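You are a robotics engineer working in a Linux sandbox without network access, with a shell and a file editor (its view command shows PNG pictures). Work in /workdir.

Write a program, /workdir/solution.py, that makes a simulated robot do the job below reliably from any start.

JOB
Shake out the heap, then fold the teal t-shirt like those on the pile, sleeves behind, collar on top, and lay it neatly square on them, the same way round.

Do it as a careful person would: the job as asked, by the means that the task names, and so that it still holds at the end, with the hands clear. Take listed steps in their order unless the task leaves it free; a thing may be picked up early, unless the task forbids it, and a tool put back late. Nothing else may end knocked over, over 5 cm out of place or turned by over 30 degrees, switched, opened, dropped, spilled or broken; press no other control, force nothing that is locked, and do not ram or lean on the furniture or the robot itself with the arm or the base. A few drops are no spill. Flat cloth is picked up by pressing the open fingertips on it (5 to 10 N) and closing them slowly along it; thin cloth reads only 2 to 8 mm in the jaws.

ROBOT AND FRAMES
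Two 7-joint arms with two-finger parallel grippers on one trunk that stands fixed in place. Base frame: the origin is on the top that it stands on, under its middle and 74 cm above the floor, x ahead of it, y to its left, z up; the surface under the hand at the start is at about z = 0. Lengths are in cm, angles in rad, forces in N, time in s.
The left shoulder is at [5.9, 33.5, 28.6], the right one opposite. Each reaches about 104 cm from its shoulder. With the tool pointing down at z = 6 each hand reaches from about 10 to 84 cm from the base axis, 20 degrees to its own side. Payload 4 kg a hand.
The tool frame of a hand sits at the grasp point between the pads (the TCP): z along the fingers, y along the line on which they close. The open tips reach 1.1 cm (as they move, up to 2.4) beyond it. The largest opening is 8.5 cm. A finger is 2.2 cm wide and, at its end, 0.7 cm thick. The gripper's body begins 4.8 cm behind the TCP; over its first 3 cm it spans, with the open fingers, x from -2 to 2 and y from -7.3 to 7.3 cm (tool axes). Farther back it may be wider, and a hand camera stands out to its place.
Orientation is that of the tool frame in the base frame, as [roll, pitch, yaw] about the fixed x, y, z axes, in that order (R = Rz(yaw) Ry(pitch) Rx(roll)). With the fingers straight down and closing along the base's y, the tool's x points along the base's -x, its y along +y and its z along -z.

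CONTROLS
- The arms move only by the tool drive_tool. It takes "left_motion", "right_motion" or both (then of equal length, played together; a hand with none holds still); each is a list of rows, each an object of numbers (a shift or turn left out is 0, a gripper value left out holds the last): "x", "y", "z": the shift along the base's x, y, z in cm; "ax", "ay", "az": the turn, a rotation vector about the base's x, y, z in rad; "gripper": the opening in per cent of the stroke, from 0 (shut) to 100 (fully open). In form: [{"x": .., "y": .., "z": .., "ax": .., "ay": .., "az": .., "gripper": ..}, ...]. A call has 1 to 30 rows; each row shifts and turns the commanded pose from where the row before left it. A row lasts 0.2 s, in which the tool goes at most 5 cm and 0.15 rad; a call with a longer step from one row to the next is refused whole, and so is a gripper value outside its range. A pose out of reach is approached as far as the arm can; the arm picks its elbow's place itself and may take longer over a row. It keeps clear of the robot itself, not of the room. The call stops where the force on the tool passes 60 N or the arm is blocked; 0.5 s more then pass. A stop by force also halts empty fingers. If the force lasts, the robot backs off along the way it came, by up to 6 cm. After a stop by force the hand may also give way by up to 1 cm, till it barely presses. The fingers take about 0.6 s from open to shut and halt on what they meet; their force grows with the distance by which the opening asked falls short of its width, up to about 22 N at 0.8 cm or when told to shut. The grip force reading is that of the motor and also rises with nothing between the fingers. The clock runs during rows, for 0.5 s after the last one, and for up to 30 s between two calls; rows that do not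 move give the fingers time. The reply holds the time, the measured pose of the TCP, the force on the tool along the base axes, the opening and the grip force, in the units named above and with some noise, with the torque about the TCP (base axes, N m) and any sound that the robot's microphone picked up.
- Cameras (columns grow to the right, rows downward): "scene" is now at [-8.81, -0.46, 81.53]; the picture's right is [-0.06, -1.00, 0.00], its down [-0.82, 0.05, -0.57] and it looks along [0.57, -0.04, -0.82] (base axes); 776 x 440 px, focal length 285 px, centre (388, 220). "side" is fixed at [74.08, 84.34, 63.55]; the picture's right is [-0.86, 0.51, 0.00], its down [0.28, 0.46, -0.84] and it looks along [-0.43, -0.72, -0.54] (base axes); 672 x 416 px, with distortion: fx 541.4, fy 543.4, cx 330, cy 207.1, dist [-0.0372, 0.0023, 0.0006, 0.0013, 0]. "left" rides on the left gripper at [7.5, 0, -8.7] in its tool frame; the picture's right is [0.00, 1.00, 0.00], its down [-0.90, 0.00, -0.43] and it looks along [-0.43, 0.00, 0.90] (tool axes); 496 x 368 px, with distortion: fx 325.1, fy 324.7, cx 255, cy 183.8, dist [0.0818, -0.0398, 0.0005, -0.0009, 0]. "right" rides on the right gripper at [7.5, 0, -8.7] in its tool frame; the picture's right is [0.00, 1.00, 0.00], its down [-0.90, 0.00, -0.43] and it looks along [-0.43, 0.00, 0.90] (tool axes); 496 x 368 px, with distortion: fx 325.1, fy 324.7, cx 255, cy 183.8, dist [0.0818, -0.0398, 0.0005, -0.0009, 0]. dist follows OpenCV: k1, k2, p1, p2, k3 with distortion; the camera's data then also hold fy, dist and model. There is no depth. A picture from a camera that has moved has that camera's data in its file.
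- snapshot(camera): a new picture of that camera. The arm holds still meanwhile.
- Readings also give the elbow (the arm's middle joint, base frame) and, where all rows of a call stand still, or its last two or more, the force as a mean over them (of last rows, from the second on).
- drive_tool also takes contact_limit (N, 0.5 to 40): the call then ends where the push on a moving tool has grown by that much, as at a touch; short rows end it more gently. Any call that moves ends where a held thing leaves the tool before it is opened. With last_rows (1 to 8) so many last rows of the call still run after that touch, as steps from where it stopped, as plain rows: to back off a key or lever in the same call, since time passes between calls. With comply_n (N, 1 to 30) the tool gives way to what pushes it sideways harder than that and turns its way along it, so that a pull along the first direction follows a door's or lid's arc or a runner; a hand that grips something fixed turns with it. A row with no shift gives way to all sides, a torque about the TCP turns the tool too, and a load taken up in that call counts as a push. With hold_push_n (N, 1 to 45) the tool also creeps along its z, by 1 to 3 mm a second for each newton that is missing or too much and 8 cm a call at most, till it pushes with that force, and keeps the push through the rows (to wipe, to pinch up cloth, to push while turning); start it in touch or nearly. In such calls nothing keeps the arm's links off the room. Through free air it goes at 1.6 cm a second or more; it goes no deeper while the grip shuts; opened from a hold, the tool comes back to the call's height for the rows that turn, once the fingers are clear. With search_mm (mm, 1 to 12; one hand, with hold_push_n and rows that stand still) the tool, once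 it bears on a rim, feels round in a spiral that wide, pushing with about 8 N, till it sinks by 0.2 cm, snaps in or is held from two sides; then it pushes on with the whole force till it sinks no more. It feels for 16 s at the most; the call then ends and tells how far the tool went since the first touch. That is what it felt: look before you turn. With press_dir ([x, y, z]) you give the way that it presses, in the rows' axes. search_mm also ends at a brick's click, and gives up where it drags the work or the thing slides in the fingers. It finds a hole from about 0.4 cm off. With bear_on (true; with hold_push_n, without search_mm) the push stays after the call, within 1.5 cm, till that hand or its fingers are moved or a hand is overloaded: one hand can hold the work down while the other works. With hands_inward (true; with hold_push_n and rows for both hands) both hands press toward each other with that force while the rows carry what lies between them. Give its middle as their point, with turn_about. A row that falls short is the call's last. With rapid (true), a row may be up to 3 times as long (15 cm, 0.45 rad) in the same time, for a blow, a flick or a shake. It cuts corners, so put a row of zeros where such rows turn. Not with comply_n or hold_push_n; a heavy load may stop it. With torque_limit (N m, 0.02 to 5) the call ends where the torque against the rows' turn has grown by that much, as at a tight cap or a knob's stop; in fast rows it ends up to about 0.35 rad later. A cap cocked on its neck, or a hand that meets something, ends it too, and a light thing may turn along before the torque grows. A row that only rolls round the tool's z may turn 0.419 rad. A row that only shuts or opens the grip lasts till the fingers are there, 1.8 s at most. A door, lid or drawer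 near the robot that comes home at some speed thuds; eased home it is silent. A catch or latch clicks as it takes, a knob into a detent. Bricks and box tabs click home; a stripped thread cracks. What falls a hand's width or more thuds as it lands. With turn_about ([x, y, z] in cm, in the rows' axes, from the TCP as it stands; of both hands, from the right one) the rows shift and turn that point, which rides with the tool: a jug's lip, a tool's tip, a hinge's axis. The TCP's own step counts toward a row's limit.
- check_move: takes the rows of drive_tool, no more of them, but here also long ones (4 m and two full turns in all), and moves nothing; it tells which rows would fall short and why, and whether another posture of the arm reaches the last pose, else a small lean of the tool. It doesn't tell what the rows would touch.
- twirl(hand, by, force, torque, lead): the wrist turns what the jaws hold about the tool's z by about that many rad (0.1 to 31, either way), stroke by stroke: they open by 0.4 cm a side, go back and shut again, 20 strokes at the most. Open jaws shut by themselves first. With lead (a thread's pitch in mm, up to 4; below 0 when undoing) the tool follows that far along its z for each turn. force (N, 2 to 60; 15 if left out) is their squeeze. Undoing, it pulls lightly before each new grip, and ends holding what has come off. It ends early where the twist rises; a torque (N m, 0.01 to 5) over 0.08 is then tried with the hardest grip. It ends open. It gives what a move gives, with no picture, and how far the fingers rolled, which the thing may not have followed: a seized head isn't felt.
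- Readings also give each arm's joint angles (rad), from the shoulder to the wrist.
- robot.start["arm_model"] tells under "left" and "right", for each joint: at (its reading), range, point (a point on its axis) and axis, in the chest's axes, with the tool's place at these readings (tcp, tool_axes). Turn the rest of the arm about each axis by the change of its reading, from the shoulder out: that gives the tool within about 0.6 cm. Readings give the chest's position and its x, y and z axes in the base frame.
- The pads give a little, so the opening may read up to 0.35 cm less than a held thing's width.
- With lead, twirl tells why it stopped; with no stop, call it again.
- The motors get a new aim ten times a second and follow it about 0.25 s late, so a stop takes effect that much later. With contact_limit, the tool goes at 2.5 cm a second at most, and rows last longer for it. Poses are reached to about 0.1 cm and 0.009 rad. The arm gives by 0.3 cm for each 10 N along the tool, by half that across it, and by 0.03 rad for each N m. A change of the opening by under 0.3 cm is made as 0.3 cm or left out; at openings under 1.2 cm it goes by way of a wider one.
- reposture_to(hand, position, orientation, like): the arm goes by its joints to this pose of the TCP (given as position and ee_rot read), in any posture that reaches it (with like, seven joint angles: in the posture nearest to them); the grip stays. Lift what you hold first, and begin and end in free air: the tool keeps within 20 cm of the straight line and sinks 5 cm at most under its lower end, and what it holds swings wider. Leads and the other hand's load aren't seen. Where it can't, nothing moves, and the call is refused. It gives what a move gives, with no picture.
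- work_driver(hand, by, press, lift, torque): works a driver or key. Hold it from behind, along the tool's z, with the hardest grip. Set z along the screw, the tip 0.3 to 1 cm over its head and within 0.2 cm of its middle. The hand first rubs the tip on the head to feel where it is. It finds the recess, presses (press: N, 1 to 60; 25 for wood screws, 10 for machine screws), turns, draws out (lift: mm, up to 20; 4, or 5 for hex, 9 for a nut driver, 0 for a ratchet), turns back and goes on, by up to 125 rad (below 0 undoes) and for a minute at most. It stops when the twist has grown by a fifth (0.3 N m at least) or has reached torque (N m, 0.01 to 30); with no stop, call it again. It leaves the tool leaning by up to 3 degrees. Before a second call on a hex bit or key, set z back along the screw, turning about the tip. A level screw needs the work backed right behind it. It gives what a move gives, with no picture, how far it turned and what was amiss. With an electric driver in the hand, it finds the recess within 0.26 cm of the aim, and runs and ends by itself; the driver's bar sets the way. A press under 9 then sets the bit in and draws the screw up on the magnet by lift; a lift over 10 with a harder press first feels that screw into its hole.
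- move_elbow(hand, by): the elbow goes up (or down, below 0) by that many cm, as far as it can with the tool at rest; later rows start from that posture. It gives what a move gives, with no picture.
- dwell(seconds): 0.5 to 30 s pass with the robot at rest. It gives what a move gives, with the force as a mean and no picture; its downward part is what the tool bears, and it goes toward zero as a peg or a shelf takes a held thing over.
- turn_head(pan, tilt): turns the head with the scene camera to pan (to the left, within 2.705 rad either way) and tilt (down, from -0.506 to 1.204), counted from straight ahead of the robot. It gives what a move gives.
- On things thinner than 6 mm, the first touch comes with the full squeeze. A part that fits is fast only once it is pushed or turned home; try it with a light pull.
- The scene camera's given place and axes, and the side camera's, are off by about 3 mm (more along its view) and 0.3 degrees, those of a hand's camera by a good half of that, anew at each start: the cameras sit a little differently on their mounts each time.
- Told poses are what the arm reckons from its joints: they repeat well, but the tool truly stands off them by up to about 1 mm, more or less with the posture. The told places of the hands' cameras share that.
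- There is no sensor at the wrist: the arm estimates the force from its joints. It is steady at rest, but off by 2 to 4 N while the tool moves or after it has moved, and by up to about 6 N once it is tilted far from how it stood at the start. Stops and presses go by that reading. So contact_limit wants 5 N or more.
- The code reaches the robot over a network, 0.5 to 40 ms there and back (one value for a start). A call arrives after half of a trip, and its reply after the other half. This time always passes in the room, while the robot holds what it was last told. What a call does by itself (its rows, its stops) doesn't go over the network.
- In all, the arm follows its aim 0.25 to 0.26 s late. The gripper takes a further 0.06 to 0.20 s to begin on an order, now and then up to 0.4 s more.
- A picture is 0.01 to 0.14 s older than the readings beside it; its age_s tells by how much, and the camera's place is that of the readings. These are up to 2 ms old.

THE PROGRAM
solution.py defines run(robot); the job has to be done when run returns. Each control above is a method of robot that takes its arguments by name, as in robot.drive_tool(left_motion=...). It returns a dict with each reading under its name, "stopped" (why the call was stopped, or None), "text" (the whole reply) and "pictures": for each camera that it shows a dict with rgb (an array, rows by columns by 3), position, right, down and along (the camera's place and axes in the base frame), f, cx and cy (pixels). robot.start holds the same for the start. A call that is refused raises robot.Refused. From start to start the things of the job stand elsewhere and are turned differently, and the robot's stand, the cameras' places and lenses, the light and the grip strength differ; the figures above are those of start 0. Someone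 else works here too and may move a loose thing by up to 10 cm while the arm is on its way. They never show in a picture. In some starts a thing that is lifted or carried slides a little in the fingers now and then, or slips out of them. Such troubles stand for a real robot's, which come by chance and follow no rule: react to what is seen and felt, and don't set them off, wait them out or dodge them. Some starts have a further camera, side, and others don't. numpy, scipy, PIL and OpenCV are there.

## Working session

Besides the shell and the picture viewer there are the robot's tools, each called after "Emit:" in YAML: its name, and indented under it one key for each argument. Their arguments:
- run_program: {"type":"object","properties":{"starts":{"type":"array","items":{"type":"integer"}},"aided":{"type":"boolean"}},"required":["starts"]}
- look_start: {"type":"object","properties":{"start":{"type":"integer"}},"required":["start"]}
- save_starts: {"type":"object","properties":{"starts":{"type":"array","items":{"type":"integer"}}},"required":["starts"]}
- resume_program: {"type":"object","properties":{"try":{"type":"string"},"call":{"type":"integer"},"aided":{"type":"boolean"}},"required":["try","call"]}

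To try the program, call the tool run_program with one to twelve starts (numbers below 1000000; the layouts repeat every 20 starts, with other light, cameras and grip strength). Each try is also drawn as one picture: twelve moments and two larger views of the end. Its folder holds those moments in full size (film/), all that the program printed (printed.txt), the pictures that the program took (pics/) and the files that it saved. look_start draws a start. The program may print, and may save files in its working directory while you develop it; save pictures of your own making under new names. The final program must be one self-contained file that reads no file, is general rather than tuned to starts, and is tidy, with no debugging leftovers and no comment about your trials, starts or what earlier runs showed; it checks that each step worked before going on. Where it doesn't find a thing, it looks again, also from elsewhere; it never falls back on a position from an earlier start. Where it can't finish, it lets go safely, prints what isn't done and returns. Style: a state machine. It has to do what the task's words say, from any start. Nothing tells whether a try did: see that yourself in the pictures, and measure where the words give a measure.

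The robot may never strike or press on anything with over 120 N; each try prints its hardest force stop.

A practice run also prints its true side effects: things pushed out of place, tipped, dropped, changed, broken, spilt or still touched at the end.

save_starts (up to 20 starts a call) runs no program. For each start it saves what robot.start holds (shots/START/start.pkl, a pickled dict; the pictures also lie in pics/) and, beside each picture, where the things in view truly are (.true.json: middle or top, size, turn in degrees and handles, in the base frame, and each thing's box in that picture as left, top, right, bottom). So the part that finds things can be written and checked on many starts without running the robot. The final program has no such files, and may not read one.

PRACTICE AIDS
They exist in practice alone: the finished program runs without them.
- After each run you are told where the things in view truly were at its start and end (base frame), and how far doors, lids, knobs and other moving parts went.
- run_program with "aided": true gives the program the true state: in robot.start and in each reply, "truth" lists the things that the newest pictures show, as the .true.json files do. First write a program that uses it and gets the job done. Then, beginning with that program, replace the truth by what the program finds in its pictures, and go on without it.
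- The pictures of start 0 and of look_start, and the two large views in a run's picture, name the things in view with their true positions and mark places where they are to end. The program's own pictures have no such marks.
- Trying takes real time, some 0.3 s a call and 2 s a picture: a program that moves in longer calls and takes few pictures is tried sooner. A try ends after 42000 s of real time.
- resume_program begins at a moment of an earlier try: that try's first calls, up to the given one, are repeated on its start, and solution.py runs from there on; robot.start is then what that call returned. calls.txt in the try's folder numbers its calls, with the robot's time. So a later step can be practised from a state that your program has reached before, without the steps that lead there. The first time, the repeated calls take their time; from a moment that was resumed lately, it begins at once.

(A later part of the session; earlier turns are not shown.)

```bash
cd /workdir && for f in src/*.py; do diff -u src_023/$(basename $f) $f; done | head -500
```

```text
--- src_023/e_plan.py	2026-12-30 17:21:00.214055557 +0000
+++ src/e_plan.py	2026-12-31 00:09:05.045955270 +0000
@@ -14,6 +14,8 @@
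 LANE = np.array([[-9, 23.0], [9, 23], [9, -31], [-9, -31]])          # the shirt drawn out by one hand
 LANE_ENDS = np.array([[0, 21.0], [0, -29]])
 SHEET = np.array([[-27, 23.0], [27, 23], [16, -9], [-16, -9]])       # the shirt laid down by its two ends
+DOWN, UNKNOWN, UP = 1, 0, -1         # how the shirt's front lies
+HALF_TURN = 2.1              # a shirt that lies turned farther from its place for folding comes there other side up
 
 
 class Hold:
@@ -78,6 +80,12 @@
     return with_leaving(poses(end - back[:, None] * way, z, heading), way + inward, 1.5, inward)
 
 
+def sheet_tracks(span):
+    """Lays the shirt that hangs between its two ends."""
+    return np.array([lay_track(MIDDLE + [sign * span / 2, 0], np.array([0.0, 1.0]), 33.0, 0.0, 5.0, [-sign, 0])
+                     for sign in (-1, 1)])
+
+
 def arc(start, end, floor, heading, lean=(0.0, 0.0)):
     """A track over a half circle from start to end, which it reaches at the height floor."""
     turn = np.linspace(0, np.pi, 7)
@@ -152,18 +160,23 @@
         self.room = signed_distance(table & ~filled(pile.footprint(1.3)) & (length(PLACES) > 7.5)
                                     & (PLACES[..., 0] > 0.0) & (distances > 6.0) & (distances < 71.0))
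         self.lanes = self.places(LANE, [(LANE_ENDS[0], LANE_ENDS[1] + [u, 0]) for u in (-4, 4)])
-        self.sheets = self.places(SHEET, [SHEET[:2], SHEET[1:3], SHEET[::3], SHEET[2:]])
+        self.sheets = self.places(SHEET, [SHEET[:2], SHEET[1:3], SHEET[::3], SHEET[2:]], sheet_tracks(52.0))
         stackings = pile.frame.tracks(np.array([stacking_tracks(pile.top, 19.5, leans) for leans in LEANS]))
         self.first = max(HANDS, key=lambda hand: best_margin(stackings, [hand]).max())
         flats, clearance = self.roomy(np.clip(PATTERN, [-22, 0], [22, 99]) * [1, 1.03] - [0, 0.5], 5, 24)
         askew = np.abs(wrap(flats.neck - pile.frame.neck))
         lay = self.margin(flats.tracks(BY_HEM.tracks(1, 34.0)[:, [0, 4]]))
-        self.flats = self.best_of(flats, merit(clearance + 1.0, lay + 2.0, *self.folding_margins(flats)) - 1.5 * askew)
+        self.flats = self.best_of(flats, merit(clearance + 1.0, lay + 2.0, *self.folding_margins(flats)) - 1.5 * askew,
+                                  BY_HEM.tracks(1, BY_HEM.widest))
         self.best_flat = Frame(self.flats[0].middle[0], self.flats[0].neck[0])
         spreads, clearance = self.roomy(np.clip(PATTERN, [-23, 0], [23, 42]), 10, 24)
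         lift = self.margin(spreads.tracks(poses(BY_HEM.points[:, None], [0.0, 12.0])))
         turn = np.abs(wrap(spreads.neck - self.best_flat.neck))
-        self.spreads = self.best_of(spreads, merit(clearance, lift, 8 * (1.7 - turn)))
+        merits = merit(clearance, np.minimum(lift, 2 * lift), 8 * (np.abs(turn - HALF_TURN) - 0.4)) - (turn > HALF_TURN)
+        self.spreads = {side: self.best_of(spreads, merits, BY_SIDE.tracks(side, BY_SIDE.widest)) for side in (1, -1)}
+
+    def turned_round(self, frames):
+        return np.abs(wrap(frames.neck - self.best_flat.neck)) > HALF_TURN
 
     def clear(self, tracks):
         """How far the fingertips on tracks (..., 2, n, 6) keep off the pile."""
@@ -173,14 +186,16 @@
     def margin(self, tracks, firsts=HANDS):
         return np.minimum(best_margin(tracks, firsts), self.clear(tracks) + 1.0)
 
-    def places(self, polygon, pairs):
+    def places(self, polygon, pairs, lay=None):
         """Frames for a shape of the shirt, and their merit where it is to be pinched again at pairs of points."""
         frames, clearance = self.roomy(polygon, 15, 50)
         tracks = [frames.tracks(poses(np.array(pair), 0.0, heading_of(pair[1] - pair[0]))[:, None]) for pair in pairs]
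-        return self.best_of(frames, merit(clearance, *(self.margin(track) for track in tracks)))
+        return self.best_of(frames, merit(clearance, *(np.maximum(self.margin(track), -3.0) for track in tracks)), lay)
 
-    @staticmethod
-    def best_of(frames, merits):
+    def best_of(self, frames, merits, lay):
+        """The best frames and their merits; those lose much in which the hands cannot finish the tracks of a lay."""
+        if lay is not None:
+            merits = merits + 3.0 * np.minimum(best_margin(frames.tracks(lay[:, 3:5])), 0.0)
         best = np.argsort(-merits)[:160]
         return Frame(frames.middle[best], frames.neck[best]), merits[best]
 
@@ -191,7 +206,7 @@
         points, found = dotted(polygon) - MIDDLE, []
         for neck in np.radians(np.arange(0, 360, step)):
             room = sample(self.room, middles[:, None] + turned(points, neck - np.pi / 2))
-            clearance = room.min(1) + 0.02 * np.minimum(room, 8).mean(1)
+            clearance = room.min(1) + 0.02 * np.minimum(room, 8).mean(1) + 2.0 * np.minimum(room, 0).mean(1)
             found += [(*middles[i], neck, clearance[i]) for i in np.argsort(-clearance)[:keep]]
         found = np.array(found)
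         found = found[found[:, 3] > min(found[:, 3].max(), 2.0) - 5.0]
@@ -225,7 +240,7 @@
         inland = sample(self.on_table, paths[:, 0, :2]) - 4.0
         return paths[merit(merits, margin, inland, self.clear(paths[:, None])).argmax()]
 
-    def two_hand_lay(self, places, tracks, first, now, overhang=0.0):
+    def two_hand_lay(self, places, tracks, first, now, overhang=0.0, costs=0.0):
         """The best lay at one of the places for hands that are at the poses now, with the hand first on track 0."""
         hands = (first, HANDS[first == "left"])
         tracks = places[0].tracks(tracks)
@@ -242,19 +257,21 @@
         off_mast = length(np.linspace(ends[:, 0] - beyond, ends[:, 1] + beyond, 12)).min(0) - 3.0
         margin = ease(whole)
         margin += np.minimum(margin, 0.0)
-        merits = merit(places[1], margin, self.clear(tracks) + 1.0, off_mast, 10 * (1.9 - np.abs(turn)))
+        merits = merit(places[1], margin, self.clear(tracks) + 1.0, off_mast, 10 * (1.9 - np.abs(turn))) - costs
         best = merits.argmax()
         return merits[best], {hand: path[best] for hand, path in paths.items()}, best
 
     def sheet_lay(self, now):
         """The best lay of the shirt that hangs between its two ends."""
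-        half = length(now["left"][:2] - now["right"][:2]) / 2
-        tracks = np.array([lay_track(MIDDLE + [sign * half, 0], np.array([0.0, 1.0]), 33.0, 0.0, 5.0, [-sign, 0])
-                           for sign in (-1, 1)])
+        tracks = sheet_tracks(length(now["left"][:2] - now["right"][:2]))
         return max((self.two_hand_lay(self.sheets, tracks, hand, now) for hand in HANDS), key=lambda lay: lay[0])
 
     def flat_lay(self, hold, now, first, side):
-        """The best lay of the shirt that hangs open."""
-        tracks = hold.tracks(side, length(now["left"][:2] - now["right"][:2]))
-        places = self.spreads if hold is BY_SIDE else self.flats
-        return self.two_hand_lay(places, tracks, first, now, hold.overhang)
+        """The best lay of the shirt that hangs open, and how its front then lies; that of the side puts it down."""
+        options = []
+        for face in (DOWN, UP):
+            tracks = hold.tracks(side * face, length(now["left"][:2] - now["right"][:2]))
+            places = self.spreads[side * face] if hold is BY_SIDE else self.flats
+            wrong_side_up = self.turned_round(places[0]) != (face == UP)
+            options.append((self.two_hand_lay(places, tracks, first, now, hold.overhang, 4.0 * wrong_side_up), face))
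+        return max(options, key=lambda option: option[0][0])
--- src_023/f_job.py	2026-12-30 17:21:00.214072580 +0000
+++ src/f_job.py	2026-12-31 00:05:52.986852810 +0000
@@ -6,7 +6,6 @@
 MOST_STEPS, MOST_SHAKES, MOST_SECONDS = 100, 10, 800.0
 FULL_STRETCH = 47.0          # a shirt drawn out this far lies between two opposite corners
 HEAP_AREA = 450.0            # a shirt this small is heaped so high that only its near rim is seen in its true place
-DOWN, UNKNOWN, UP = 1, 0, -1         # how the shirt's front lies
 SHOW = np.array([44.0, 0.0])         # where the head camera sees the hanging shirt
 ROUNDING = np.array([1.4, 0.9])      # by so much the creases lie farther apart than the edges that are seen
 
@@ -260,8 +259,8 @@
             if len(grips) < 2:
                 continue
             for margin, paths, first in self.ways_to_hang(grips, hold.span - 5.0, hold.depth + 7.0):
-                lays = {face: self.planner.flat_lay(hold, at(paths, -1), first, side * face)[0] for face in (DOWN, UP)}
-                worth = np.mean([max(lays[face], lays[-face] - 3.0) for face in ([self.face] if self.face else lays)])
+                worth = np.mean([self.planner.flat_lay(hold, at(paths, -1), first, side * face)[0][0]
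+                                 for face in ([self.face] if self.face else [DOWN, UP])])
                 options.append((min(margin, 1.0) + worth - 0.3 * doubt, paths, first))
         return max(options, key=lambda option: option[0])[1:] if options else None
 
@@ -388,9 +387,8 @@
         near_side = left_of(line) * np.sign(-left_of(line) @ start[:2])
         shows_print = area(is_yellow(colour) & seen & morph(is_teal(colour), cv2.MORPH_CLOSE, 3.0)) > 1.0
         side = hold.side_for(line, near_side if shows_print else -near_side)
-        down, up = (self.planner.flat_lay(hold, self.arms.pose, first, s) for s in (side, -side))
-        face = DOWN if down[0] > min(up[0] - 2.0, -3.5) else UP
-        self.lay(down[1] if face == DOWN else up[1])
+        lay, face = self.planner.flat_lay(hold, self.arms.pose, first, side)
+        self.lay(lay[1])
         self.face, self.hold = face, hold
         return self.inspect
 
```

```bash
cd /workdir && cat src/e_plan.py
```

```text
# ---------------------------------------------------------------- planning
# Tracks are the ways (2, n, 6) of two pinched points, in pattern axes or in those of a lay.
# The last two poses of a track that lays cloth down are those by which the open hand leaves it.

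AT_TIP, AT_END, AT_CORNER = Pinch(55, 1.4, 2.8), Pinch(50, 1.1, 2.4), Pinch(44, 0.7)
AT_SIDE, AT_HEM, AT_FOLD, ON_PILE = Pinch(42, 0.7, 0.6), Pinch(42, 0.9, 0.8), Pinch(62, 1.3, 1.5), Pinch(60, 2.0)
GRIP_SPACING = 7.5           # of the hands from the middle line, where they hold an end of the folded shirt
SPLAY = 0.1                  # the lean that keeps the wrists apart there
BOARD_RIM = np.array([2.7, 1.3])         # by so much the board is longer and wider than the shirts on it
# How far outside the half width each side is creased at hem and sleeve; a narrow hem stays hidden behind the chest.
TAPER = {1: np.array([0.0, 0.7]), -1: np.array([-1.2, 1.4])}
LANE = np.array([[-9, 23.0], [9, 23], [9, -31], [-9, -31]])          # the shirt drawn out by one hand
LANE_ENDS = np.array([[0, 21.0], [0, -29]])
SHEET = np.array([[-27, 23.0], [27, 23], [16, -9], [-16, -9]])       # the shirt laid down by its two ends
DOWN, UNKNOWN, UP = 1, 0, -1         # how the shirt's front lies
HALF_TURN = 2.1              # a shirt that lies turned farther from its place for folding comes there other side up


class Hold:
    """Two corners by which the shirt is hung up.

    They are pinched at insets, and the cloth then hangs from the points, so deep and so far beyond the hands.
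    It is pulled no wider than widest, shaken with so many strokes and dragged so far as it is laid down."""

    def __init__(self, corners, insets, points, depth, overhang, widest, strokes, drag):
        self.corners, self.insets, self.points = np.array(corners), np.array(insets), np.array(points)
        self.depth, self.overhang, self.span = depth, overhang, length(self.points[1] - self.points[0])
        self.widest, self.strokes, self.drag = widest, strokes, drag

    def axes(self, side):
        """The points on one side of the pattern, the line through them and the way out of the shirt."""
        points = on_side(self.points, side)
        line = unit(points[1] - points[0])
        return points, line, left_of(line) * np.sign(left_of(line) @ (points[0] - MIDDLE))

    def side_for(self, line, front):
        """The side whose lay puts the front down, for hands along a line and the way that the front faces."""
        _, own_line, out = self.axes(1)
        return int(np.sign((left_of(own_line) @ out) * (left_of(line) @ front)))

    def tracks(self, side, span):
        points, line, out = self.axes(side)
        ends = points.mean(0) + np.outer([-0.5, 0.5], line * span)
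        return np.array([lay_track(end, out, self.depth, heading_of(line), self.drag, sign * line)
                         for sign, end in zip((1, -1), ends)])


BY_SIDE = Hold([HEM, CUFF], [[-0.7, 1.6], [-1.7, -0.6]], [[15.0, 1.4], [19.6, 41.8]],
               depth=47.0, overhang=2.0, widest=39.8, strokes=1, drag=5.0)
BY_HEM = Hold([HEM, -HEM], [[-1.5, 0.7], [1.5, 0.7]], [[15.4, 2.4], [-15.4, 2.4]],
              depth=43.0, overhang=5.0, widest=32.8, strokes=0, drag=6.0)
BY_SHOULDERS = Hold([SEAM, SEAM * [-1, 1]], [[-0.3, -1.2], [0.3, -1.2]], [[16.0, 41.8], [-16.0, 41.8]],
                    depth=42.0, overhang=5.0, widest=33.0, strokes=1, drag=5.0)


def carried(start, end, shares):
    """Poses (2, n, 6) on the way between two pairs of poses, which keep their distance as the pair turns."""
    shares, lines = np.asarray(shares, float), [pair[1, :2] - pair[0, :2] for pair in (start, end)]
    way = start[:, None] + (end - start)[:, None] * shares[:, None]
    half = 0.5 * np.interp(shares, [0, 1], length(np.array(lines)))[:, None] * direction(
        heading_of(lines[0]) + shares * wrap(heading_of(lines[1]) - heading_of(lines[0])))
    way[..., :2] = way[..., :2].mean(0) + np.array([-half, half])
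    return way


def with_leaving(track, off, rise, up=(0.0, 0.0)):
    """The track, and then the poses that draw the open fingers off the cloth and up, with these level shifts."""
    clear = shifted(track[-1], off, rise)
    return np.r_[track, [clear, shifted(clear, up, 6.0)]]


def lay_track(end, way, depth, heading, drag, inward=(0.0, 0.0)):
    """Lays cloth that hangs depth below the hand along the way, so that the hand ends at end.

    The hand leaves inward, which frees a finger that has got between the two plies."""
    back = np.array([depth + drag, depth + drag, 0.5 * depth + 0.7 * drag, 5.0, 0.0])
    z = np.array([depth + 5.0, depth + 1.0, 0.5 * depth, 3.5, 1.0])
    return with_leaving(poses(end - back[:, None] * way, z, heading), way + inward, 1.5, inward)


def sheet_tracks(span):
    """Lays the shirt that hangs between its two ends."""
    return np.array([lay_track(MIDDLE + [sign * span / 2, 0], np.array([0.0, 1.0]), 33.0, 0.0, 5.0, [-sign, 0])
                     for sign in (-1, 1)])


def arc(start, end, floor, heading, lean=(0.0, 0.0)):
    """A track over a half circle from start to end, which it reaches at the height floor."""
    turn = np.linspace(0, np.pi, 7)
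    way, radius = unit(np.subtract(end, start)), length(np.subtract(end, start)) / 2
    z = 0.85 * radius * np.sin(turn) + floor * np.minimum(turn, 1.0)
    return poses(start + way * radius * (1 - np.cos(turn))[:, None], z, heading, lean)


def side_fold_tracks(side, starts=None, half=10.2):
    """Folds one side over onto the back, from starts at its hem and its sleeve, for a half width."""
    starts = on_side([[16.4, 1.5], [22.0, 35.0]], side) if starts is None else starts
    crease = np.c_[side * (half + TAPER[side]), starts[:, 1]]
    inward = side * left_of(unit(crease[1] - crease[0]))
    ends = mirrored(starts + AT_SIDE.half_width * inward, inward, crease[0] @ inward)
    return np.array([with_leaving(arc(start, end, 1.3, np.pi / 2), 5.0 * inward, 0.5) for start, end in zip(starts, ends)])


def half_fold_tracks(hem=(-1.0, -1.0), crease=22.0, spacing=7.9):
    """Folds the hem up to the shoulders."""
    tracks = []
    for side, edge in zip((1, -1), hem):
        start, end = [side * spacing, edge + AT_HEM.inset], [side * spacing, 2 * crease - edge - AT_HEM.gathered]
        tracks.append(with_leaving(arc(start, end, 1.8, 0.0, lean_towards([-side, 0], SPLAY)), [0.0, 2.5], 0.3))
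    return np.array(tracks)


def pair(along, z, lean=0.0):
    """Tracks of both hands on an end of the folded shirt; along and lean may differ between the hands."""
    along, lean = (np.broadcast_to(values, (2, len(z))) for values in (along, lean))
    return np.array([poses(np.c_[np.full(len(z), side * GRIP_SPACING), along[i]], z, 0.0,
                           lean_towards([-side, 0], SPLAY) + lean_towards([0, 1.0], lean[i]))
                     for i, side in enumerate((1, -1))])


def lifting_tracks(fold=(22.0, 22.0)):
    """Lifts the folded shirt by its fold till it hangs."""
    along = np.array(fold)[:, None] + AT_FOLD.inset + [0.0, 1.0, 2.0, 1.0]
    return pair(along, [0.0, 5.0, 15.0, 27.0], [0.1, 0.1, 0.0, 0.0])


def stacking_tracks(top, end, leans):
    """Lays the hanging folded shirt from the collar end of a pile that is top high, till the hands are at end."""
    along = np.r_[-7.0, end * np.array([0.0, 0.36, 0.68, 0.86, 1.0])]
    z = top + np.array([20.7, 18.0, 14.0, 7.5, 4.0, 2.2])
    tracks = pair(along, z, np.outer(leans, [0.0, 0.2, 0.6, 1.0, 1.0, 1.0]))
    return np.array([with_leaving(track, [0.0, 2.5], 1.0) for track in tracks])


LEANS = list(itertools.product((0.0, 0.3, 0.55), repeat=2))


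def dotted(polygon):
    """Points on and within a polygon."""
    rim = np.concatenate([np.linspace(a, b, int(length(b - a) / 4) + 1, endpoint=False)
                          for a, b in zip(polygon, np.roll(polygon, -1, 0))])
    centre = polygon.mean(0)
    return np.r_[rim, centre + 0.6 * (rim[::2] - centre), [centre]]


def merit(*margins):
    """Margins as one figure, in which the tightest counts most."""
    return -2 * np.log(np.sum(np.exp(-np.array(margins) / 2), axis=0))


class Planner:
    """Chooses where on the free table the shirt is laid."""

    def __init__(self, table, pile):
        distances = np.array([length(PLACES - SHOULDER[hand][:2]) for hand in HANDS]).min(0)
        self.pile, self.off_pile = pile, -signed_distance(filled(pile.footprint(BOARD_RIM)))
        self.on_table = signed_distance(table)
        self.room = signed_distance(table & ~filled(pile.footprint(1.3)) & (length(PLACES) > 7.5)
                                    & (PLACES[..., 0] > 0.0) & (distances > 6.0) & (distances < 71.0))
        self.lanes = self.places(LANE, [(LANE_ENDS[0], LANE_ENDS[1] + [u, 0]) for u in (-4, 4)])
        self.sheets = self.places(SHEET, [SHEET[:2], SHEET[1:3], SHEET[::3], SHEET[2:]], sheet_tracks(52.0))
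        stackings = pile.frame.tracks(np.array([stacking_tracks(pile.top, 19.5, leans) for leans in LEANS]))
        self.first = max(HANDS, key=lambda hand: best_margin(stackings, [hand]).max())
        flats, clearance = self.roomy(np.clip(PATTERN, [-22, 0], [22, 99]) * [1, 1.03] - [0, 0.5], 5, 24)
        askew = np.abs(wrap(flats.neck - pile.frame.neck))
        lay = self.margin(flats.tracks(BY_HEM.tracks(1, 34.0)[:, [0, 4]]))
        self.flats = self.best_of(flats, merit(clearance + 1.0, lay + 2.0, *self.folding_margins(flats)) - 1.5 * askew,
                                  BY_HEM.tracks(1, BY_HEM.widest))
        self.best_flat = Frame(self.flats[0].middle[0], self.flats[0].neck[0])
        spreads, clearance = self.roomy(np.clip(PATTERN, [-23, 0], [23, 42]), 10, 24)
        lift = self.margin(spreads.tracks(poses(BY_HEM.points[:, None], [0.0, 12.0])))
        turn = np.abs(wrap(spreads.neck - self.best_flat.neck))
        merits = merit(clearance, np.minimum(lift, 2 * lift), 8 * (np.abs(turn - HALF_TURN) - 0.4)) - (turn > HALF_TURN)
        self.spreads = {side: self.best_of(spreads, merits, BY_SIDE.tracks(side, BY_SIDE.widest)) for side in (1, -1)}

    def turned_round(self, frames):
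        return np.abs(wrap(frames.neck - self.best_flat.neck)) > HALF_TURN

    def clear(self, tracks):
        """How far the fingertips on tracks (..., 2, n, 6) keep off the pile."""
        return np.maximum(sample(self.off_pile, tracks[..., :2]) - 2.0,
                          tracks[..., 2] - self.pile.top - 1.0).min((-1, -2))

    def margin(self, tracks, firsts=HANDS):
        return np.minimum(best_margin(tracks, firsts), self.clear(tracks) + 1.0)

    def places(self, polygon, pairs, lay=None):
        """Frames for a shape of the shirt, and their merit where it is to be pinched again at pairs of points."""
        frames, clearance = self.roomy(polygon, 15, 50)
        tracks = [frames.tracks(poses(np.array(pair), 0.0, heading_of(pair[1] - pair[0]))[:, None]) for pair in pairs]
        return self.best_of(frames, merit(clearance, *(np.maximum(self.margin(track), -3.0) for track in tracks)), lay)

    def best_of(self, frames, merits, lay):
        """The best frames and their merits; those lose much in which the hands cannot finish the tracks of a lay."""
        if lay is not None:
            merits = merits + 3.0 * np.minimum(best_margin(frames.tracks(lay[:, 3:5])), 0.0)
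        best = np.argsort(-merits)[:160]
        return Frame(frames.middle[best], frames.neck[best]), merits[best]

    def roomy(self, polygon, step, keep):
        """For each turn, the few frames in which a polygon has the most room, and that room."""
        middles = PLACES[::8, ::8][self.room[::8, ::8] > -30].reshape(-1, 2)
        middles = middles[(middles[:, 0] > 8) & (np.abs(middles[:, 1]) < 45)]
        points, found = dotted(polygon) - MIDDLE, []
        for neck in np.radians(np.arange(0, 360, step)):
            room = sample(self.room, middles[:, None] + turned(points, neck - np.pi / 2))
            clearance = room.min(1) + 0.02 * np.minimum(room, 8).mean(1) + 2.0 * np.minimum(room, 0).mean(1)
            found += [(*middles[i], neck, clearance[i]) for i in np.argsort(-clearance)[:keep]]
        found = np.array(found)
        found = found[found[:, 3] > min(found[:, 3].max(), 2.0) - 5.0]
        return Frame(found[:, :2], found[:, 2]), found[:, 3]

    def folding_margins(self, frames):
        """The margins of the folds, and of taking the folded shirt to the pile."""
        for tracks in (side_fold_tracks(1), side_fold_tracks(-1), half_fold_tracks()):
            yield self.margin(frames.tracks(tracks[:, [0, 3, 6]]))
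        yield self.margin(frames.tracks(lifting_tracks()[:, ::3]), [self.first])
        yield 8 * (1.6 - np.abs(wrap(frames.neck - self.pile.frame.neck)))

    def stacking(self, frame, fold, end):
        """The margin and the paths that take the folded shirt by its fold and lay it on the pile."""
        lifting, options = frame.tracks(lifting_tracks(fold)), []
        for leans in LEANS:
            laying = self.pile.frame.tracks(stacking_tracks(self.pile.top, end, leans))
            laying[..., 3] = lifting[0, 0, 3] + wrap(laying[0, 0, 3] - lifting[0, 0, 3])
            between = carried(lifting[:, -1], laying[:, 0], [0.33, 0.67])
            margin, paths = both_hands(np.concatenate([lifting, between, laying], 1), self.first)
            options.append((min(margin, 1.0) - 0.5 * sum(leans), margin, paths))
        return max(options, key=lambda option: option[0])[1:]

    def lane(self, hand):
        """The path on which one hand draws the hanging shirt out over the table."""
        frames, merits = self.lanes
        paths = frames.tracks(lay_track(MIDDLE, np.array([0.0, 1.0]), 54.0, 0.0, 3.0))
        paths[..., 3] = azimuth(hand, paths)
        paths = reaching(hand, paths)
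        margin = ease({hand: finer(paths), HANDS[hand == "left"]: PARKED[HANDS[hand == "left"]][None, None]})
        inland = sample(self.on_table, paths[:, 0, :2]) - 4.0
        return paths[merit(merits, margin, inland, self.clear(paths[:, None])).argmax()]

    def two_hand_lay(self, places, tracks, first, now, overhang=0.0, costs=0.0):
        """The best lay at one of the places for hands that are at the poses now, with the hand first on track 0."""
        hands = (first, HANDS[first == "left"])
        tracks = places[0].tracks(tracks)
        line = heading_of(now[hands[1]][:2] - now[hands[0]][:2])
        turn = wrap(heading_of(tracks[:, 1, 0, :2] - tracks[:, 0, 0, :2]) - line)
        paths = {}
        for i, hand in enumerate(hands):
            tracks[:, i, :, 3] = (now[hand][3] + turn)[:, None]
            paths[hand] = reaching(hand, tracks[:, i])
        whole = {hand: finer(np.concatenate([np.broadcast_to(now[hand], path[:, :1].shape), path[:, [0, 2, 5]]], 1))
                 for hand, path in paths.items()}
        ends = tracks[:, :, 0, :2]
        beyond = overhang * unit(ends[:, 1] - ends[:, 0])
        off_mast = length(np.linspace(ends[:, 0] - beyond, ends[:, 1] + beyond, 12)).min(0) - 3.0
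        margin = ease(whole)
        margin += np.minimum(margin, 0.0)
        merits = merit(places[1], margin, self.clear(tracks) + 1.0, off_mast, 10 * (1.9 - np.abs(turn))) - costs
        best = merits.argmax()
        return merits[best], {hand: path[best] for hand, path in paths.items()}, best

    def sheet_lay(self, now):
        """The best lay of the shirt that hangs between its two ends."""
        tracks = sheet_tracks(length(now["left"][:2] - now["right"][:2]))
        return max((self.two_hand_lay(self.sheets, tracks, hand, now) for hand in HANDS), key=lambda lay: lay[0])

    def flat_lay(self, hold, now, first, side):
        """The best lay of the shirt that hangs open, and how its front then lies; that of the side puts it down."""
        options = []
        for face in (DOWN, UP):
            tracks = hold.tracks(side * face, length(now["left"][:2] - now["right"][:2]))
            places = self.spreads[side * face] if hold is BY_SIDE else self.flats
            wrong_side_up = self.turned_round(places[0]) != (face == UP)
            options.append((self.two_hand_lay(places, tracks, first, now, hold.overhang, 4.0 * wrong_side_up), face))
        return max(options, key=lambda option: option[0][0])
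```

```bash
cd /workdir && sed -n 1,270p src/f_job.py
```

```text
# ---------------------------------------------------------------- the job

HEAD = dict(pan=0.0, tilt=1.0)
MOST_STEPS, MOST_SHAKES, MOST_SECONDS = 100, 10, 800.0
FULL_STRETCH = 47.0          # a shirt drawn out this far lies between two opposite corners
HEAP_AREA = 450.0            # a shirt this small is heaped so high that only its near rim is seen in its true place
SHOW = np.array([44.0, 0.0])         # where the head camera sees the hanging shirt
ROUNDING = np.array([1.4, 0.9])      # by so much the creases lie farther apart than the edges that are seen


class GiveUp(Exception):
    """The job cannot be finished."""


class Pile:
    """The folded shirts on their board, as measured from above."""

    def __init__(self, middle, collar, size, top, emblem):
        self.middle, self.collar, self.size, self.top, self.emblem = middle, collar, size, top, emblem
        self.frame = Frame(middle + (size[0] / 2 - MIDDLE[1]) * direction(collar), collar + np.pi)

    def footprint(self, margin):
        corners = np.array([[1, 1], [1, -1], [-1, -1], [-1, 1]]) * (self.size / 2 + margin)
        return self.middle + turned(corners, self.collar)

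    def body(self):
        return np.r_[at_height(self.footprint(1.0), 0.0), at_height(self.footprint(0.8), self.top)]

    def emblem_patch(self):
        return at_height(self.emblem + 6.0 * direction(np.arange(8) * np.pi / 4), self.top)

    def matches(self, other):
        """Whether another pile has this one's edges, and its emblem about where this one has it."""
        sticking_out = np.abs(turned(other.footprint(0.0) - self.middle, -self.collar)) - self.size / 2
        return sticking_out.max() < 3.0 and length(other.emblem - self.emblem) < 5.6


def emblem_near(view, place, radius):
    """The middle of the whole yellow emblem nearest to a place, or None."""
    found = []
    for part in blobs(morph(view.yellow, cv2.MORPH_CLOSE, 0.25), 18):
        ring = morph(part, cv2.MORPH_DILATE, 1.75) & ~morph(part, cv2.MORPH_DILATE, 1.0)
        middle = PLACES[part].mean(0)
        if view.teal[ring].mean() > 0.6 and view.seen[ring].all() and length(middle - place) < radius:
            found.append(middle)
    return min(found, key=lambda middle: length(middle - place), default=None)


def cloth_in(view, least_area=60):
    cloth = morph(view.teal, cv2.MORPH_OPEN, 0.25)
    cloth |= view.yellow & morph(cloth, cv2.MORPH_CLOSE, 2.5)
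    return blobs(morph(cloth, cv2.MORPH_CLOSE, 0.5), least_area)


class Job:
    """A state machine: each state is a method that returns the next one."""

    def __init__(self, robot):
        self.robot, self.arms, self.matcher = robot, Arms(robot), Matcher()
        self.table = self.pile = self.planner = None
        self.shirt = self.view = self.frame = self.plan = None
        self.grips = []              # where the shirt was last let go
        self.misses = []             # where pinches have missed it since
        self.face = UNKNOWN
        self.history = []            # the states so far
        self.hold = None             # the hold by which it was laid as it lies
        self.resume = None           # the state that follows a setback

    def run(self):
        state = self.survey
        while state is not None:
            if state != self.let_go:
                opening = state in (self.shake, self.stretch, self.spread, self.smooth, self.loosen)
                late = opening and self.arms.reading["clock"] > MOST_SECONDS
                if late or len(self.history) >= MOST_STEPS or self.history.count("shake") > MOST_SHAKES:
                    raise GiveUp("too many attempts")
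                self.resume = self.inspect if self.planner else self.survey
            self.history.append(state.__name__)
            try:
                state = state()
            except (Setback, self.robot.Refused) as setback:
                print(f"{self.history[-1]}: {setback}")
                state = self.let_go
            if self.history[-4:] == ["let_go"] * 4:
                raise GiveUp("the arms cannot be freed")

    # ---- looking

    def survey(self):
        """Finds the table and the pile, and plans the use of the table."""
        tries = self.history.count("survey")
        if tries > 4:
            raise GiveUp("the pile is not to be found")
        self.robot.turn_head(**HEAD)
        self.arms.park()
        view = View([self.arms.picture("scene")] + (self.look_around() if tries > 1 else []), 0.0)
        self.table = find_table(view)
        if self.table is None:
            raise Setback("the table is not in view")
        wood = is_wood(view.colour) & view.seen & self.table & morph(view.teal, cv2.MORPH_DILATE, 4.0)
        parts = [part for part in cloth_in(view) if (part & self.table).any()]
        if not parts:
            raise Setback("no shirt is in view")
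        parts.sort(key=lambda part: -area(wood & ~part & morph(part, cv2.MORPH_DILATE, 4.0)))
        self.pile = self.measure_pile(0.95 * PLACES[parts[(tries > 2) % len(parts)]].mean(0))
        self.planner = Planner(self.table, self.pile)
        return self.inspect

    def look_around(self):
        """Pictures from both hands, and from the head turned to either side."""
        pictures = [self.arms.picture(hand) for hand in HANDS]
        for pan in (0.7, -0.7):
            self.robot.turn_head(pan=pan, tilt=HEAD["tilt"])
            pictures.append(self.arms.picture("scene"))
        self.robot.turn_head(**HEAD)
        return pictures

    def measure_pile(self, place):
        """Measures the pile from two places above it."""
        hand, picture = self.arms.overhead(place + 16.0 * direction(np.arange(8) * np.pi / 4), heights=[50])
        here, other = self.arms.pose[hand], HANDS[hand == "left"]
        turns = np.array([-2.4, -1.6, 1.6, 2.4, np.pi])
        ways = direction(here[3] + turns)
        beside = here + poses(13.0 * ways, 0.0, 0.0, lean_towards(-ways, 0.15))
        margins = ease({hand: beside[:, None], other: PARKED[other][None, None]})
        self.arms.move(leg({hand: beside[np.argmax(np.minimum(margins, 5.0) - np.abs(turns))]}, FAST))
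        pictures, sights = [self.arms.picture(hand), picture], []
        for picture in pictures:
            emblem = emblem_near(View([picture], 0.0), place, 25.0)
            if emblem is None:
                raise Setback("the pile is not where it seemed to be")
            sights.append((emblem, (picture["position"][:2] - emblem) / picture["position"][2]))
        apart, closing = sights[0][0] - sights[1][0], sights[1][1] - sights[0][1]
        top = float(apart @ closing / (closing @ closing))
        emblem = sights[1][0] + top * sights[1][1]
        view = View(pictures[1:], top - 0.6)
        part = next((part for part in cloth_in(view, 300) if sample(part, emblem)), None)
        if part is None or not 1.0 < top < 15.0:
            raise Setback("the pile cannot be measured")
        middle, angle, size = rectangle(filled(hull(outline(part))))
        quarter = max(range(4), key=lambda k: direction(angle + k * np.pi / 2) @ (middle - emblem))
        return Pile(middle, angle + quarter * np.pi / 2, size[::-1] if quarter % 2 else size, top, emblem)

    def watch_pile(self, tolerance):
        """Parks the hands, and measures the pile anew where its emblem has moved by the tolerance.

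        Where the shirt touches the pile and spoils its outline, the emblem alone tells where it is."""
        self.arms.park()
        for camera in (HANDS[int(self.pile.middle[1] < 0)], "scene"):
            emblem = emblem_near(View([self.arms.picture(camera)], self.pile.top), self.pile.emblem, 12.0)
            if emblem is not None:
                break
        if emblem is not None and length(emblem - self.pile.emblem) > tolerance:
            old, new = self.pile, self.measure_pile(self.pile.middle + emblem - self.pile.emblem)
            if np.abs(new.size - old.size).max() > 1.2:
                new = Pile(old.middle + new.emblem - old.emblem, old.collar, old.size, new.top, new.emblem)
            if abs(new.top - old.top) < 1.2:
                self.pile, self.planner = new, Planner(self.table, new)
            self.arms.park()

    def see_shirt(self, pictures, height):
        self.view = View([without(picture, self.pile.body()) for picture in pictures], height)
        near = morph(self.table, cv2.MORPH_DILATE, 2.0)
        parts = [part for part in cloth_in(self.view) if area(part & near) > 0.5 * area(part)]
        self.shirt = parts[0] if parts else None
        return self.shirt is not None

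    def look_down(self, part, level, heights, edge=None):
        """The shirt's shape, seen from straight above; it should lie on a part of the pattern."""
        for _ in range(3):
            expected = self.frame.to_table(part)
            if not self.see_shirt([self.arms.overhead(dotted(expected))[1]], level):
                raise Setback("the shirt is not where it was left")
            shift = PLACES[self.shirt].mean(0) - PLACES[filled(expected)].mean(0)
            if length(shift) < 3.5:
                break
            self.frame = Frame(self.frame.middle + shift, self.frame.neck)
        shape = Shape(self.shirt, self.frame, heights, edge)
        self.frame = shape.frame
        return shape

    def inspect(self):
        """Looks at the shirt on the table and chooses how to open it further."""
        self.watch_pile(1.5)
        picture = self.arms.picture("scene")
        if not (self.see_shirt([picture], 0.6) or self.see_shirt([picture] + self.look_around(), 0.6)):
            raise GiveUp("the shirt is not on the table")
        if self.grips and area(self.shirt) > 0.45 * cv2.contourArea(PATTERN.astype(np.float32)):
            flat = self.matcher.fit(self.shirt, self.view.seen, True)[0]
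            printed = area(self.view.yellow & morph(self.shirt, cv2.MORPH_ERODE, 2.0)) > 10
            if flat.overlap > 0.84:
                self.face = UP if printed else DOWN if self.face == UNKNOWN else self.face
                shape = Shape(self.shirt, flat.frame, TORSO)
                if self.face == DOWN and self.lies_flat(shape):
                    self.frame = shape.frame
                    return self.fold_first_side
            fit = flat if flat.overlap > 0.86 else self.matcher.fit(self.shirt, self.view.seen, False)[0]
            ways = [(BY_HEM, 3.5, self.smooth), (BY_SHOULDERS, 4.0, self.loosen), (BY_HEM, 7.0, self.smooth)]
            ways.insert(0 if printed or self.face == UP else 2, (BY_SIDE, 10.0, self.spread))
            for hold, tolerance, state in ways:
                self.plan = hold is not self.hold and self.plan_hang(fit, hold, tolerance)
                if self.plan:
                    return state
        if len(self.grips) == 1 and len(self.misses) < 3 and longest_way(self.shirt)[1] > FULL_STRETCH:
            return self.stretch
        return self.shake

    def corner(self, fit, point):
        """A corner of the pattern as the outline shows it, or None; a cuff may have slid into its sleeve."""
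        rim = outline(self.shirt)
        if point[1] == SEAM[1]:
            return rim[length(rim - fit.locate(point, point)[0]).argmin()]
        outward = on_side(unit([1.0, 0.1] if point[1] else [1.0, -1.0]), np.sign(point[0]))
        for back in (0.0, 4.0) if point[1] else (0.0,):
            corner = corner_near(rim, *fit.locate(point - back * outward, outward), 6.5)
            if corner is not None:
                return corner
        return None

    def neck_end(self, shape, across, full):
        """Where the shirt ends at the neck; what hangs over the table's edge there is taken to be its full length."""
        near, far = shape.ends(across)
        hanging = sample(self.planner.on_table, shape.frame.to_table(np.c_[across, far])) < 1.0
        return np.where(hanging, np.clip(np.median(near) + full, far, far + 6.0), far)

    def lies_flat(self, shape):
        """Whether the shirt lies smooth, at its full size, with both sleeves out and where the hands can fold it.

        Faults that the folds will hide are allowed where more hanging has not removed them."""
        leeway = np.clip(self.history.count("smooth") - 1, 0, 3)
        hem, shoulders = shape.ends([-13, -7, 0, 7, 13])[0], self.neck_end(shape, [-9, -7, 7, 9], 45.5)
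        lengths, panel = shoulders - np.median(hem), filled(shape.frame.to_table(PANEL)) & self.shirt
        least_margin = min(min(self.planner.folding_margins(self.planner.best_flat)) - 1.0, -1.0)
        return (shape.widths().min() > 31.5 - 0.4 * leeway and np.ptp(hem) < 2.8 + 0.4 * leeway
                and lengths.mean() > 44.0 - leeway and lengths.min() > 42.5 - leeway
                and min(side * shape.sleeve(side)[0] for side in (1, -1)) > 18.0
                and creased(self.view, panel) < 0.03 + 0.004 * leeway
                and abs(wrap(shape.frame.neck - self.planner.best_flat.neck)) < 0.6 + 0.4 * leeway
                and min(self.planner.folding_margins(shape.frame)) > least_margin - 0.5 * leeway)

    def plan_hang(self, fit, hold, tolerance):
        """The best paths by which to hang the shirt up and the hand at the hold's first corner, or None.

        The corners must lie bare, clear of the pile and within a tolerance of where the pattern has them."""
        options = []
        for side in (1, -1) if fit.overlap > 0.82 else ():
            grips, doubt, line = [], 0.0, hold.axes(side)[1]
            for point, inset in zip(on_side(hold.corners, side), on_side(hold.insets, side)):
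                corner, (place, (along, inset)) = self.corner(fit, point), fit.locate(point, [line, inset])
                bare = fit.cover(point) < -2.5 or abs(fit.beyond_fold(point)) < 3.5
                if corner is None or not bare or length(place - corner) > tolerance or self.missed_at(corner) > 2:
                    break
                grip = corner + inset + unit(inset) * self.missed_at(corner)
                if sample(self.planner.off_pile, grip) > 1.0:
                    grips.append(poses(grip, 0.0, heading_of(along)))
                    doubt += length(place - corner)
            if len(grips) < 2:
                continue
            for margin, paths, first in self.ways_to_hang(grips, hold.span - 5.0, hold.depth + 7.0):
                worth = np.mean([self.planner.flat_lay(hold, at(paths, -1), first, side * face)[0][0]
                                 for face in ([self.face] if self.face else [DOWN, UP])])
                options.append((min(margin, 1.0) + worth - 0.3 * doubt, paths, first))
        return max(options, key=lambda option: option[0])[1:] if options else None

    def ways_to_hang(self, grips, span, height):
        """Paths from two pinches to the shirt hanging across in front of the robot, for either hand first."""
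        grips = np.array(grips)
        line = grips[1, :2] - grips[0, :2]
```

```bash
cd /workdir && sed -n 270,520p src/f_job.py
```

```text
        line = grips[1, :2] - grips[0, :2]
        span = min(span, length(line) + 4.0)
        for first in HANDS:
            goal = np.pi / 2 * (-1 if first == "left" else 1)
            turn = wrap(goal - heading_of(line))
            hanging = poses(SHOW + np.outer([-0.5, 0.5], span * direction(goal)), height,
                            grips[:, 3] + wrap(heading_of(line) - grips[:, 3]) + turn)
            tracks = carried(grips, hanging, [0.0, 0.0, 0.5, 1.0])
            tracks[..., 2] = [0.0, 6.0, 0.6 * height, height]
            for margin, paths in each_way(tracks, first):
                margin = min(margin, 10 * (2.0 - abs(turn)))
                if margin > -2.0:
                    yield margin, self.arms.unwound(paths), first

    # ---- pinching

    def missed_at(self, place):
        return sum(length(place - miss) < 6.0 for miss in self.misses)

    def pinch(self, goals, pinch, retry=None):
        """Pinches the shirt if it still lies as it was seen; after a miss the state retry may try twice more."""
        otherwise = self.resume
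        if retry and self.history[-5::2] != [retry.__name__] * 3:
            self.resume = retry
        self.arms.approach(goals, pinch)
        now = View([without(self.arms.picture("scene"), self.pile.body())], 0.6)
        bare = morph(self.view.seen & ~self.view.teal & ~self.shirt, cv2.MORPH_ERODE, 2.5)
        if area(morph(now.teal & bare & self.table & (self.planner.off_pile > 8), cv2.MORPH_OPEN, 0.5)) > 25:
            raise Setback("the shirt has been moved")
        self.arms.pinch(goals, pinch)
        self.misses += [goal[:2] for hand, goal in goals.items() if not self.arms.holds(hand)]
        self.arms.check_hold(goals)
        self.misses, self.hold, self.resume = [], None, otherwise

    # ---- opening the shirt

    def shake(self):
        """Takes the shirt by one end, shakes it and draws it out over the table."""
        way, _ = longest_way(self.shirt)
        ways = [way, -way, *direction(np.arange(12) * np.pi / 6)]
        middle, options = PLACES[self.shirt].mean(0), []
        for tip, outward in (tip_of(self.shirt, way) for way in ways):
            missed = self.missed_at(tip)
            worth = min(length(tip - grip) for grip in self.grips or [middle]) - 3.0 * missed ** 2
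            if area(self.shirt) < HEAP_AREA:
                worth -= 0.3 * length(tip)
            for (hand, other), flip in itertools.product((HANDS, HANDS[::-1]), (0.0, np.pi)):
                grip = poses(tip - (AT_TIP.inset + 1.2 * missed) * outward, 0.0, heading_of(outward) + flip)
                grip[3] = azimuth(hand, grip) + wrap(grip[3] - azimuth(hand, grip))
                margin = min(ease({hand: grip[None], other: PARKED[other][None]}),
                             sample(self.planner.room, grip[:2]) + 2.0)
                options.append((worth + 5 * min(margin - 1.0, 0.0) + 0.05 * margin, hand, grip))
        _, hand, grip = max(options, key=lambda option: option[0])
        self.pinch({hand: grip}, AT_TIP)
        self.draw_out(hand)
        return self.inspect

    def draw_out(self, hand):
        """Shakes the shirt that one hand holds and draws it out over the table."""
        path, here = self.planner.lane(hand), self.arms.pose[hand]
        self.face = UNKNOWN
        high = {hand: reaching(hand, poses(0.5 * (path[0, :2] + path[2, :2]), 66.0, path[1, 3]))}
        self.arms.move(leg({hand: in_reach(hand, shifted(here, z=max(18.0 - here[2], 0.0)))}, FAST),
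                       leg(high, FAST), *shaking(high, 2, 10.0), leg({hand: path[0]}, FAST))
        self.arms.check_hold([hand])
        self.arms.follow({hand: path}, [7.0] * 4, 70)
        self.grips = [path[-3, :2]]

    def hang(self, paths, pinch, widest, strokes):
        """Pinches the shirt with both hands, lifts it, pulls it just taut and shakes it."""
        def apart(by):
            line = unit(self.arms.pose["left"][:2] - self.arms.pose["right"][:2])
            return {hand: shifted(self.arms.pose[hand], sign * by / 2 * line) for hand, sign in zip(HANDS, (1, -1))}

        self.pinch(at(paths, 0), pinch)
        self.face = UNKNOWN
        self.arms.move(leg(at(paths, 1)), leg(at(paths, 2), FAST), leg(at(paths, 3), FAST))
        self.arms.check_hold(HANDS)
        span = length(self.arms.pose["left"][:2] - self.arms.pose["right"][:2])
        taut = self.arms.move(leg(apart(max(widest - span, 1.0)), 0.5), contact_limit=6.0)
        self.arms.check_hold(HANDS)
        eased = apart(-2.0 if taut else 0.0)
        self.arms.move(leg(eased), *shaking(eased, strokes, 7.0), leg(rows=1))
        self.arms.check_hold(HANDS)

    def lay(self, paths):
        """Carries the hanging shirt to the start of the paths and lays it along them."""
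        way = carried(*(np.array([pair[hand] for hand in HANDS]) for pair in (self.arms.pose, at(paths, 0))), [0.5, 1])
        self.arms.move(*[leg(dict(zip(HANDS, way[:, i]))) for i in (0, 1)], leg(rows=1))
        self.arms.follow(paths, [BRISK, BRISK, BRISK, STEADY], 45)
        self.grips = [path[-3, :2] for path in paths.values()]

    def stretch(self):
        """Lifts the drawn-out shirt by both ends and lays it down, which leaves it folded just once."""
        way, _ = longest_way(self.shirt)
        grips = []
        for sign in (-1, 1):
            tip, outward = tip_of(self.shirt, sign * way)
            grips.append(poses(tip - (AT_END.inset + self.missed_at(tip)) * outward, 0.0, heading_of(sign * outward)))
        chord = length(grips[1][:2] - grips[0][:2])
        options = [(min(margin, 1.0) + self.planner.sheet_lay(at(paths, -1))[0], paths)
                   for margin, paths, _ in self.ways_to_hang(grips, chord - 2.0, 44.0)]
        if not options:
            return self.shake
        self.hang(max(options, key=lambda option: option[0])[1], AT_END, 54.0, 1)
        self.lay(self.planner.sheet_lay(self.arms.pose)[1])
        return self.inspect

    def hang_and_lay(self, hold):
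        """Hangs the shirt up open, looks for its print and lays it flat, face down if the arms can."""
        paths, first = self.plan
        self.hang(paths, AT_CORNER, hold.widest, hold.strokes)
        start, end = self.arms.pose[first], self.arms.pose[HANDS[first == "left"]]
        line = unit(end[:2] - start[:2])
        along, depth = np.meshgrid(np.arange(4, length(end[:2] - start[:2]), CELL), np.arange(5, 40, CELL))
        picture = without(self.arms.picture("scene"), self.pile.emblem_patch())
        colour, seen = resample(picture, at_height(start[:2] + along[..., None] * line, start[2] - depth))
        near_side = left_of(line) * np.sign(-left_of(line) @ start[:2])
        shows_print = area(is_yellow(colour) & seen & morph(is_teal(colour), cv2.MORPH_CLOSE, 3.0)) > 1.0
        side = hold.side_for(line, near_side if shows_print else -near_side)
        lay, face = self.planner.flat_lay(hold, self.arms.pose, first, side)
        self.lay(lay[1])
        self.face, self.hold = face, hold
        return self.inspect

    def spread(self):
        """Opens the shirt by the hem and the cuff of one side, which lets either face be laid down."""
        return self.hang_and_lay(BY_SIDE)

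    def loosen(self):
        """Hangs the shirt by its shoulders, so that a turned-over hem falls open."""
        return self.hang_and_lay(BY_SHOULDERS)

    def smooth(self):
        """Hangs the shirt by its hem and lays it down smooth."""
        return self.hang_and_lay(BY_HEM)

    # ---- folding

    def fold(self, tracks, pinch, retry):
        """Runs a fold in the way that is easiest for the arms, and lets go."""
        ways = [both_hands(self.frame.tracks(tracks), first) for first in HANDS]
        paths = self.arms.unwound(max(ways, key=lambda way: way[0])[1])
        self.pinch(at(paths, 0), pinch, retry)
        self.arms.follow(paths, [BRISK] * 5 + [STEADY], 38)

    def fold_side(self, shape, side, retry):
        """Folds a side over to the width of the pile."""
        corner = corner_near(self.frame.to_pattern(outline(self.shirt)), on_side(HEM, side), unit([side, -1.0]), 7.0)
        if corner is None:
            raise Setback("a corner of the hem is not flat")
        starts = np.array([corner + [-side * AT_SIDE.inset, 1.5], shape.sleeve(side)])
        starts[:, 0] -= side * 0.7 * np.array([self.missed_at(place) for place in self.frame.to_table(starts)])
        self.fold(side_fold_tracks(side, starts, self.pile.size[1] / 2), AT_SIDE, retry)

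    def fold_first_side(self):
        """Folds one side with its sleeve onto the back."""
        shape = self.look_down(PATTERN, 0.4, TORSO)
        self.fold_side(shape, 1, self.fold_first_side)
        return self.fold_second_side

    def fold_second_side(self):
        """Folds the other side, so that the shirt gets the width of those on the pile."""
        half = (self.pile.size[1] + ROUNDING[1]) / 2
        shape = self.look_down(np.minimum(PATTERN, [half + 1.0, 99]), 0.5, BODY, half)
        folded, flat = shape.sides()
        if np.abs(folded - half).max() > 2.5 or abs(flat[:len(TORSO)].mean() + HEM[0]) > 3.0:
            raise Setback("the first side is not folded straight")
        self.fold_side(shape, -1, self.fold_second_side)
        return self.fold_half

    def fold_half(self):
        """Folds the hem up to the shoulders."""
        shape = self.look_down(np.clip(PATTERN, [-12, -9], [12, 99]), 0.6, BODY)
        widths = shape.widths()
        if np.abs(widths - self.pile.size[1]).max() > 4.0:
            raise Setback("the sides are not folded straight")
        spacing = widths[:3].mean() / 2 - 1.8
        crease = self.neck_end(shape, [-7, -6, 6, 7], 46.9).mean() - self.pile.size[0] - ROUNDING[0] - 0.6
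        hem = shape.ends([spacing, -spacing])[0] + 0.5 * bool(self.misses)
        self.fold(half_fold_tracks(hem, crease, spacing), AT_HEM, self.fold_half)
        return self.stack

    def stack(self):
        """Takes the folded shirt by its fold and lays it on the pile, which turns its front up."""
        self.watch_pile(0.7)
        shape = self.look_down(np.array([[-13, 19.0], [13, 19], [13, 48], [-13, 48]]), 1.0, BODY[BODY > 25])
        low, high = np.percentile(shape.points, [0.5, 99.5], axis=0)
        wanted = self.pile.size + ROUNDING
        size = [max(high[1], self.neck_end(shape, [-8, 8], wanted[0]).mean()) - low[1], high[0] - low[0]]
        if np.abs(size - wanted).max() > 2.4 or area(self.shirt) < 0.84 * np.prod(high - low):
            raise Setback("the shirt is not folded square")
        end = (size[0] + self.pile.size[0]) / 2 - AT_FOLD.gathered + 0.8
        fold = shape.ends([GRIP_SPACING, -GRIP_SPACING])[0]
        paths = self.arms.unwound(self.planner.stacking(self.frame, fold, end)[1])
        self.pinch(at(paths, 0), AT_FOLD, self.stack)
        self.arms.move(*[leg(at(paths, i), STEADY) for i in range(1, 4)])
        self.arms.check_hold(HANDS)
        self.resume = self.check_stack
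        self.arms.move(*[leg(at(paths, i), STEADY) for i in range(4, 8)])
        self.arms.check_hold(HANDS)
        self.arms.follow(paths, [STEADY] * 4, 40)
        return self.check_stack

    def check_stack(self):
        """Ends the job if the shirt lies square on the pile."""
        self.resume = self.take_back if self.history[-3] == "check_stack" else self.check_stack
        now = self.measure_pile(self.pile.middle)
        if now.top < self.pile.top + 0.7:
            return self.inspect
        if not self.pile.matches(now):
            raise Setback("the shirt does not lie square on the pile")
        self.arms.park()
        return None

    def take_back(self):
        """Lifts the shirt straight off the pile and draws it out over the table."""
        hand = HANDS[int(self.pile.middle[1] < 0)]
        grip = poses(self.pile.middle, self.pile.top + 1.0)
        grip[3] = azimuth(hand, grip)
        self.arms.approach({hand: grip}, ON_PILE)
        self.arms.pinch([hand], ON_PILE)
        self.arms.check_hold([hand])
        self.arms.move(leg({hand: reaching(hand, shifted(grip, z=45.0))}))
        self.draw_out(hand)
        return self.inspect

    # ---- after a setback

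    def let_go(self):
        """Puts down whatever is still held and clears the hands."""
        self.arms.settle(HANDS)
        lifted = [hand for hand in HANDS if self.arms.holds(hand) and self.arms.pose[hand][2] > 8.0]
        try:
            if lifted and self.history[-2] != "let_go":
                other = HANDS[lifted[0] == "left"]
                self.arms.release([other])
                self.arms.travel({other: PARKED[other]})
                self.draw_out(lifted[0])
        finally:
            self.arms.release(HANDS)
        return self.resume


def run(robot):
    job = Job(robot)
    try:
        job.run()
        print("The shirt lies folded on the pile.")
    except GiveUp as reason:
        print(f"The shirt is not folded and on the pile: {reason}.")
```

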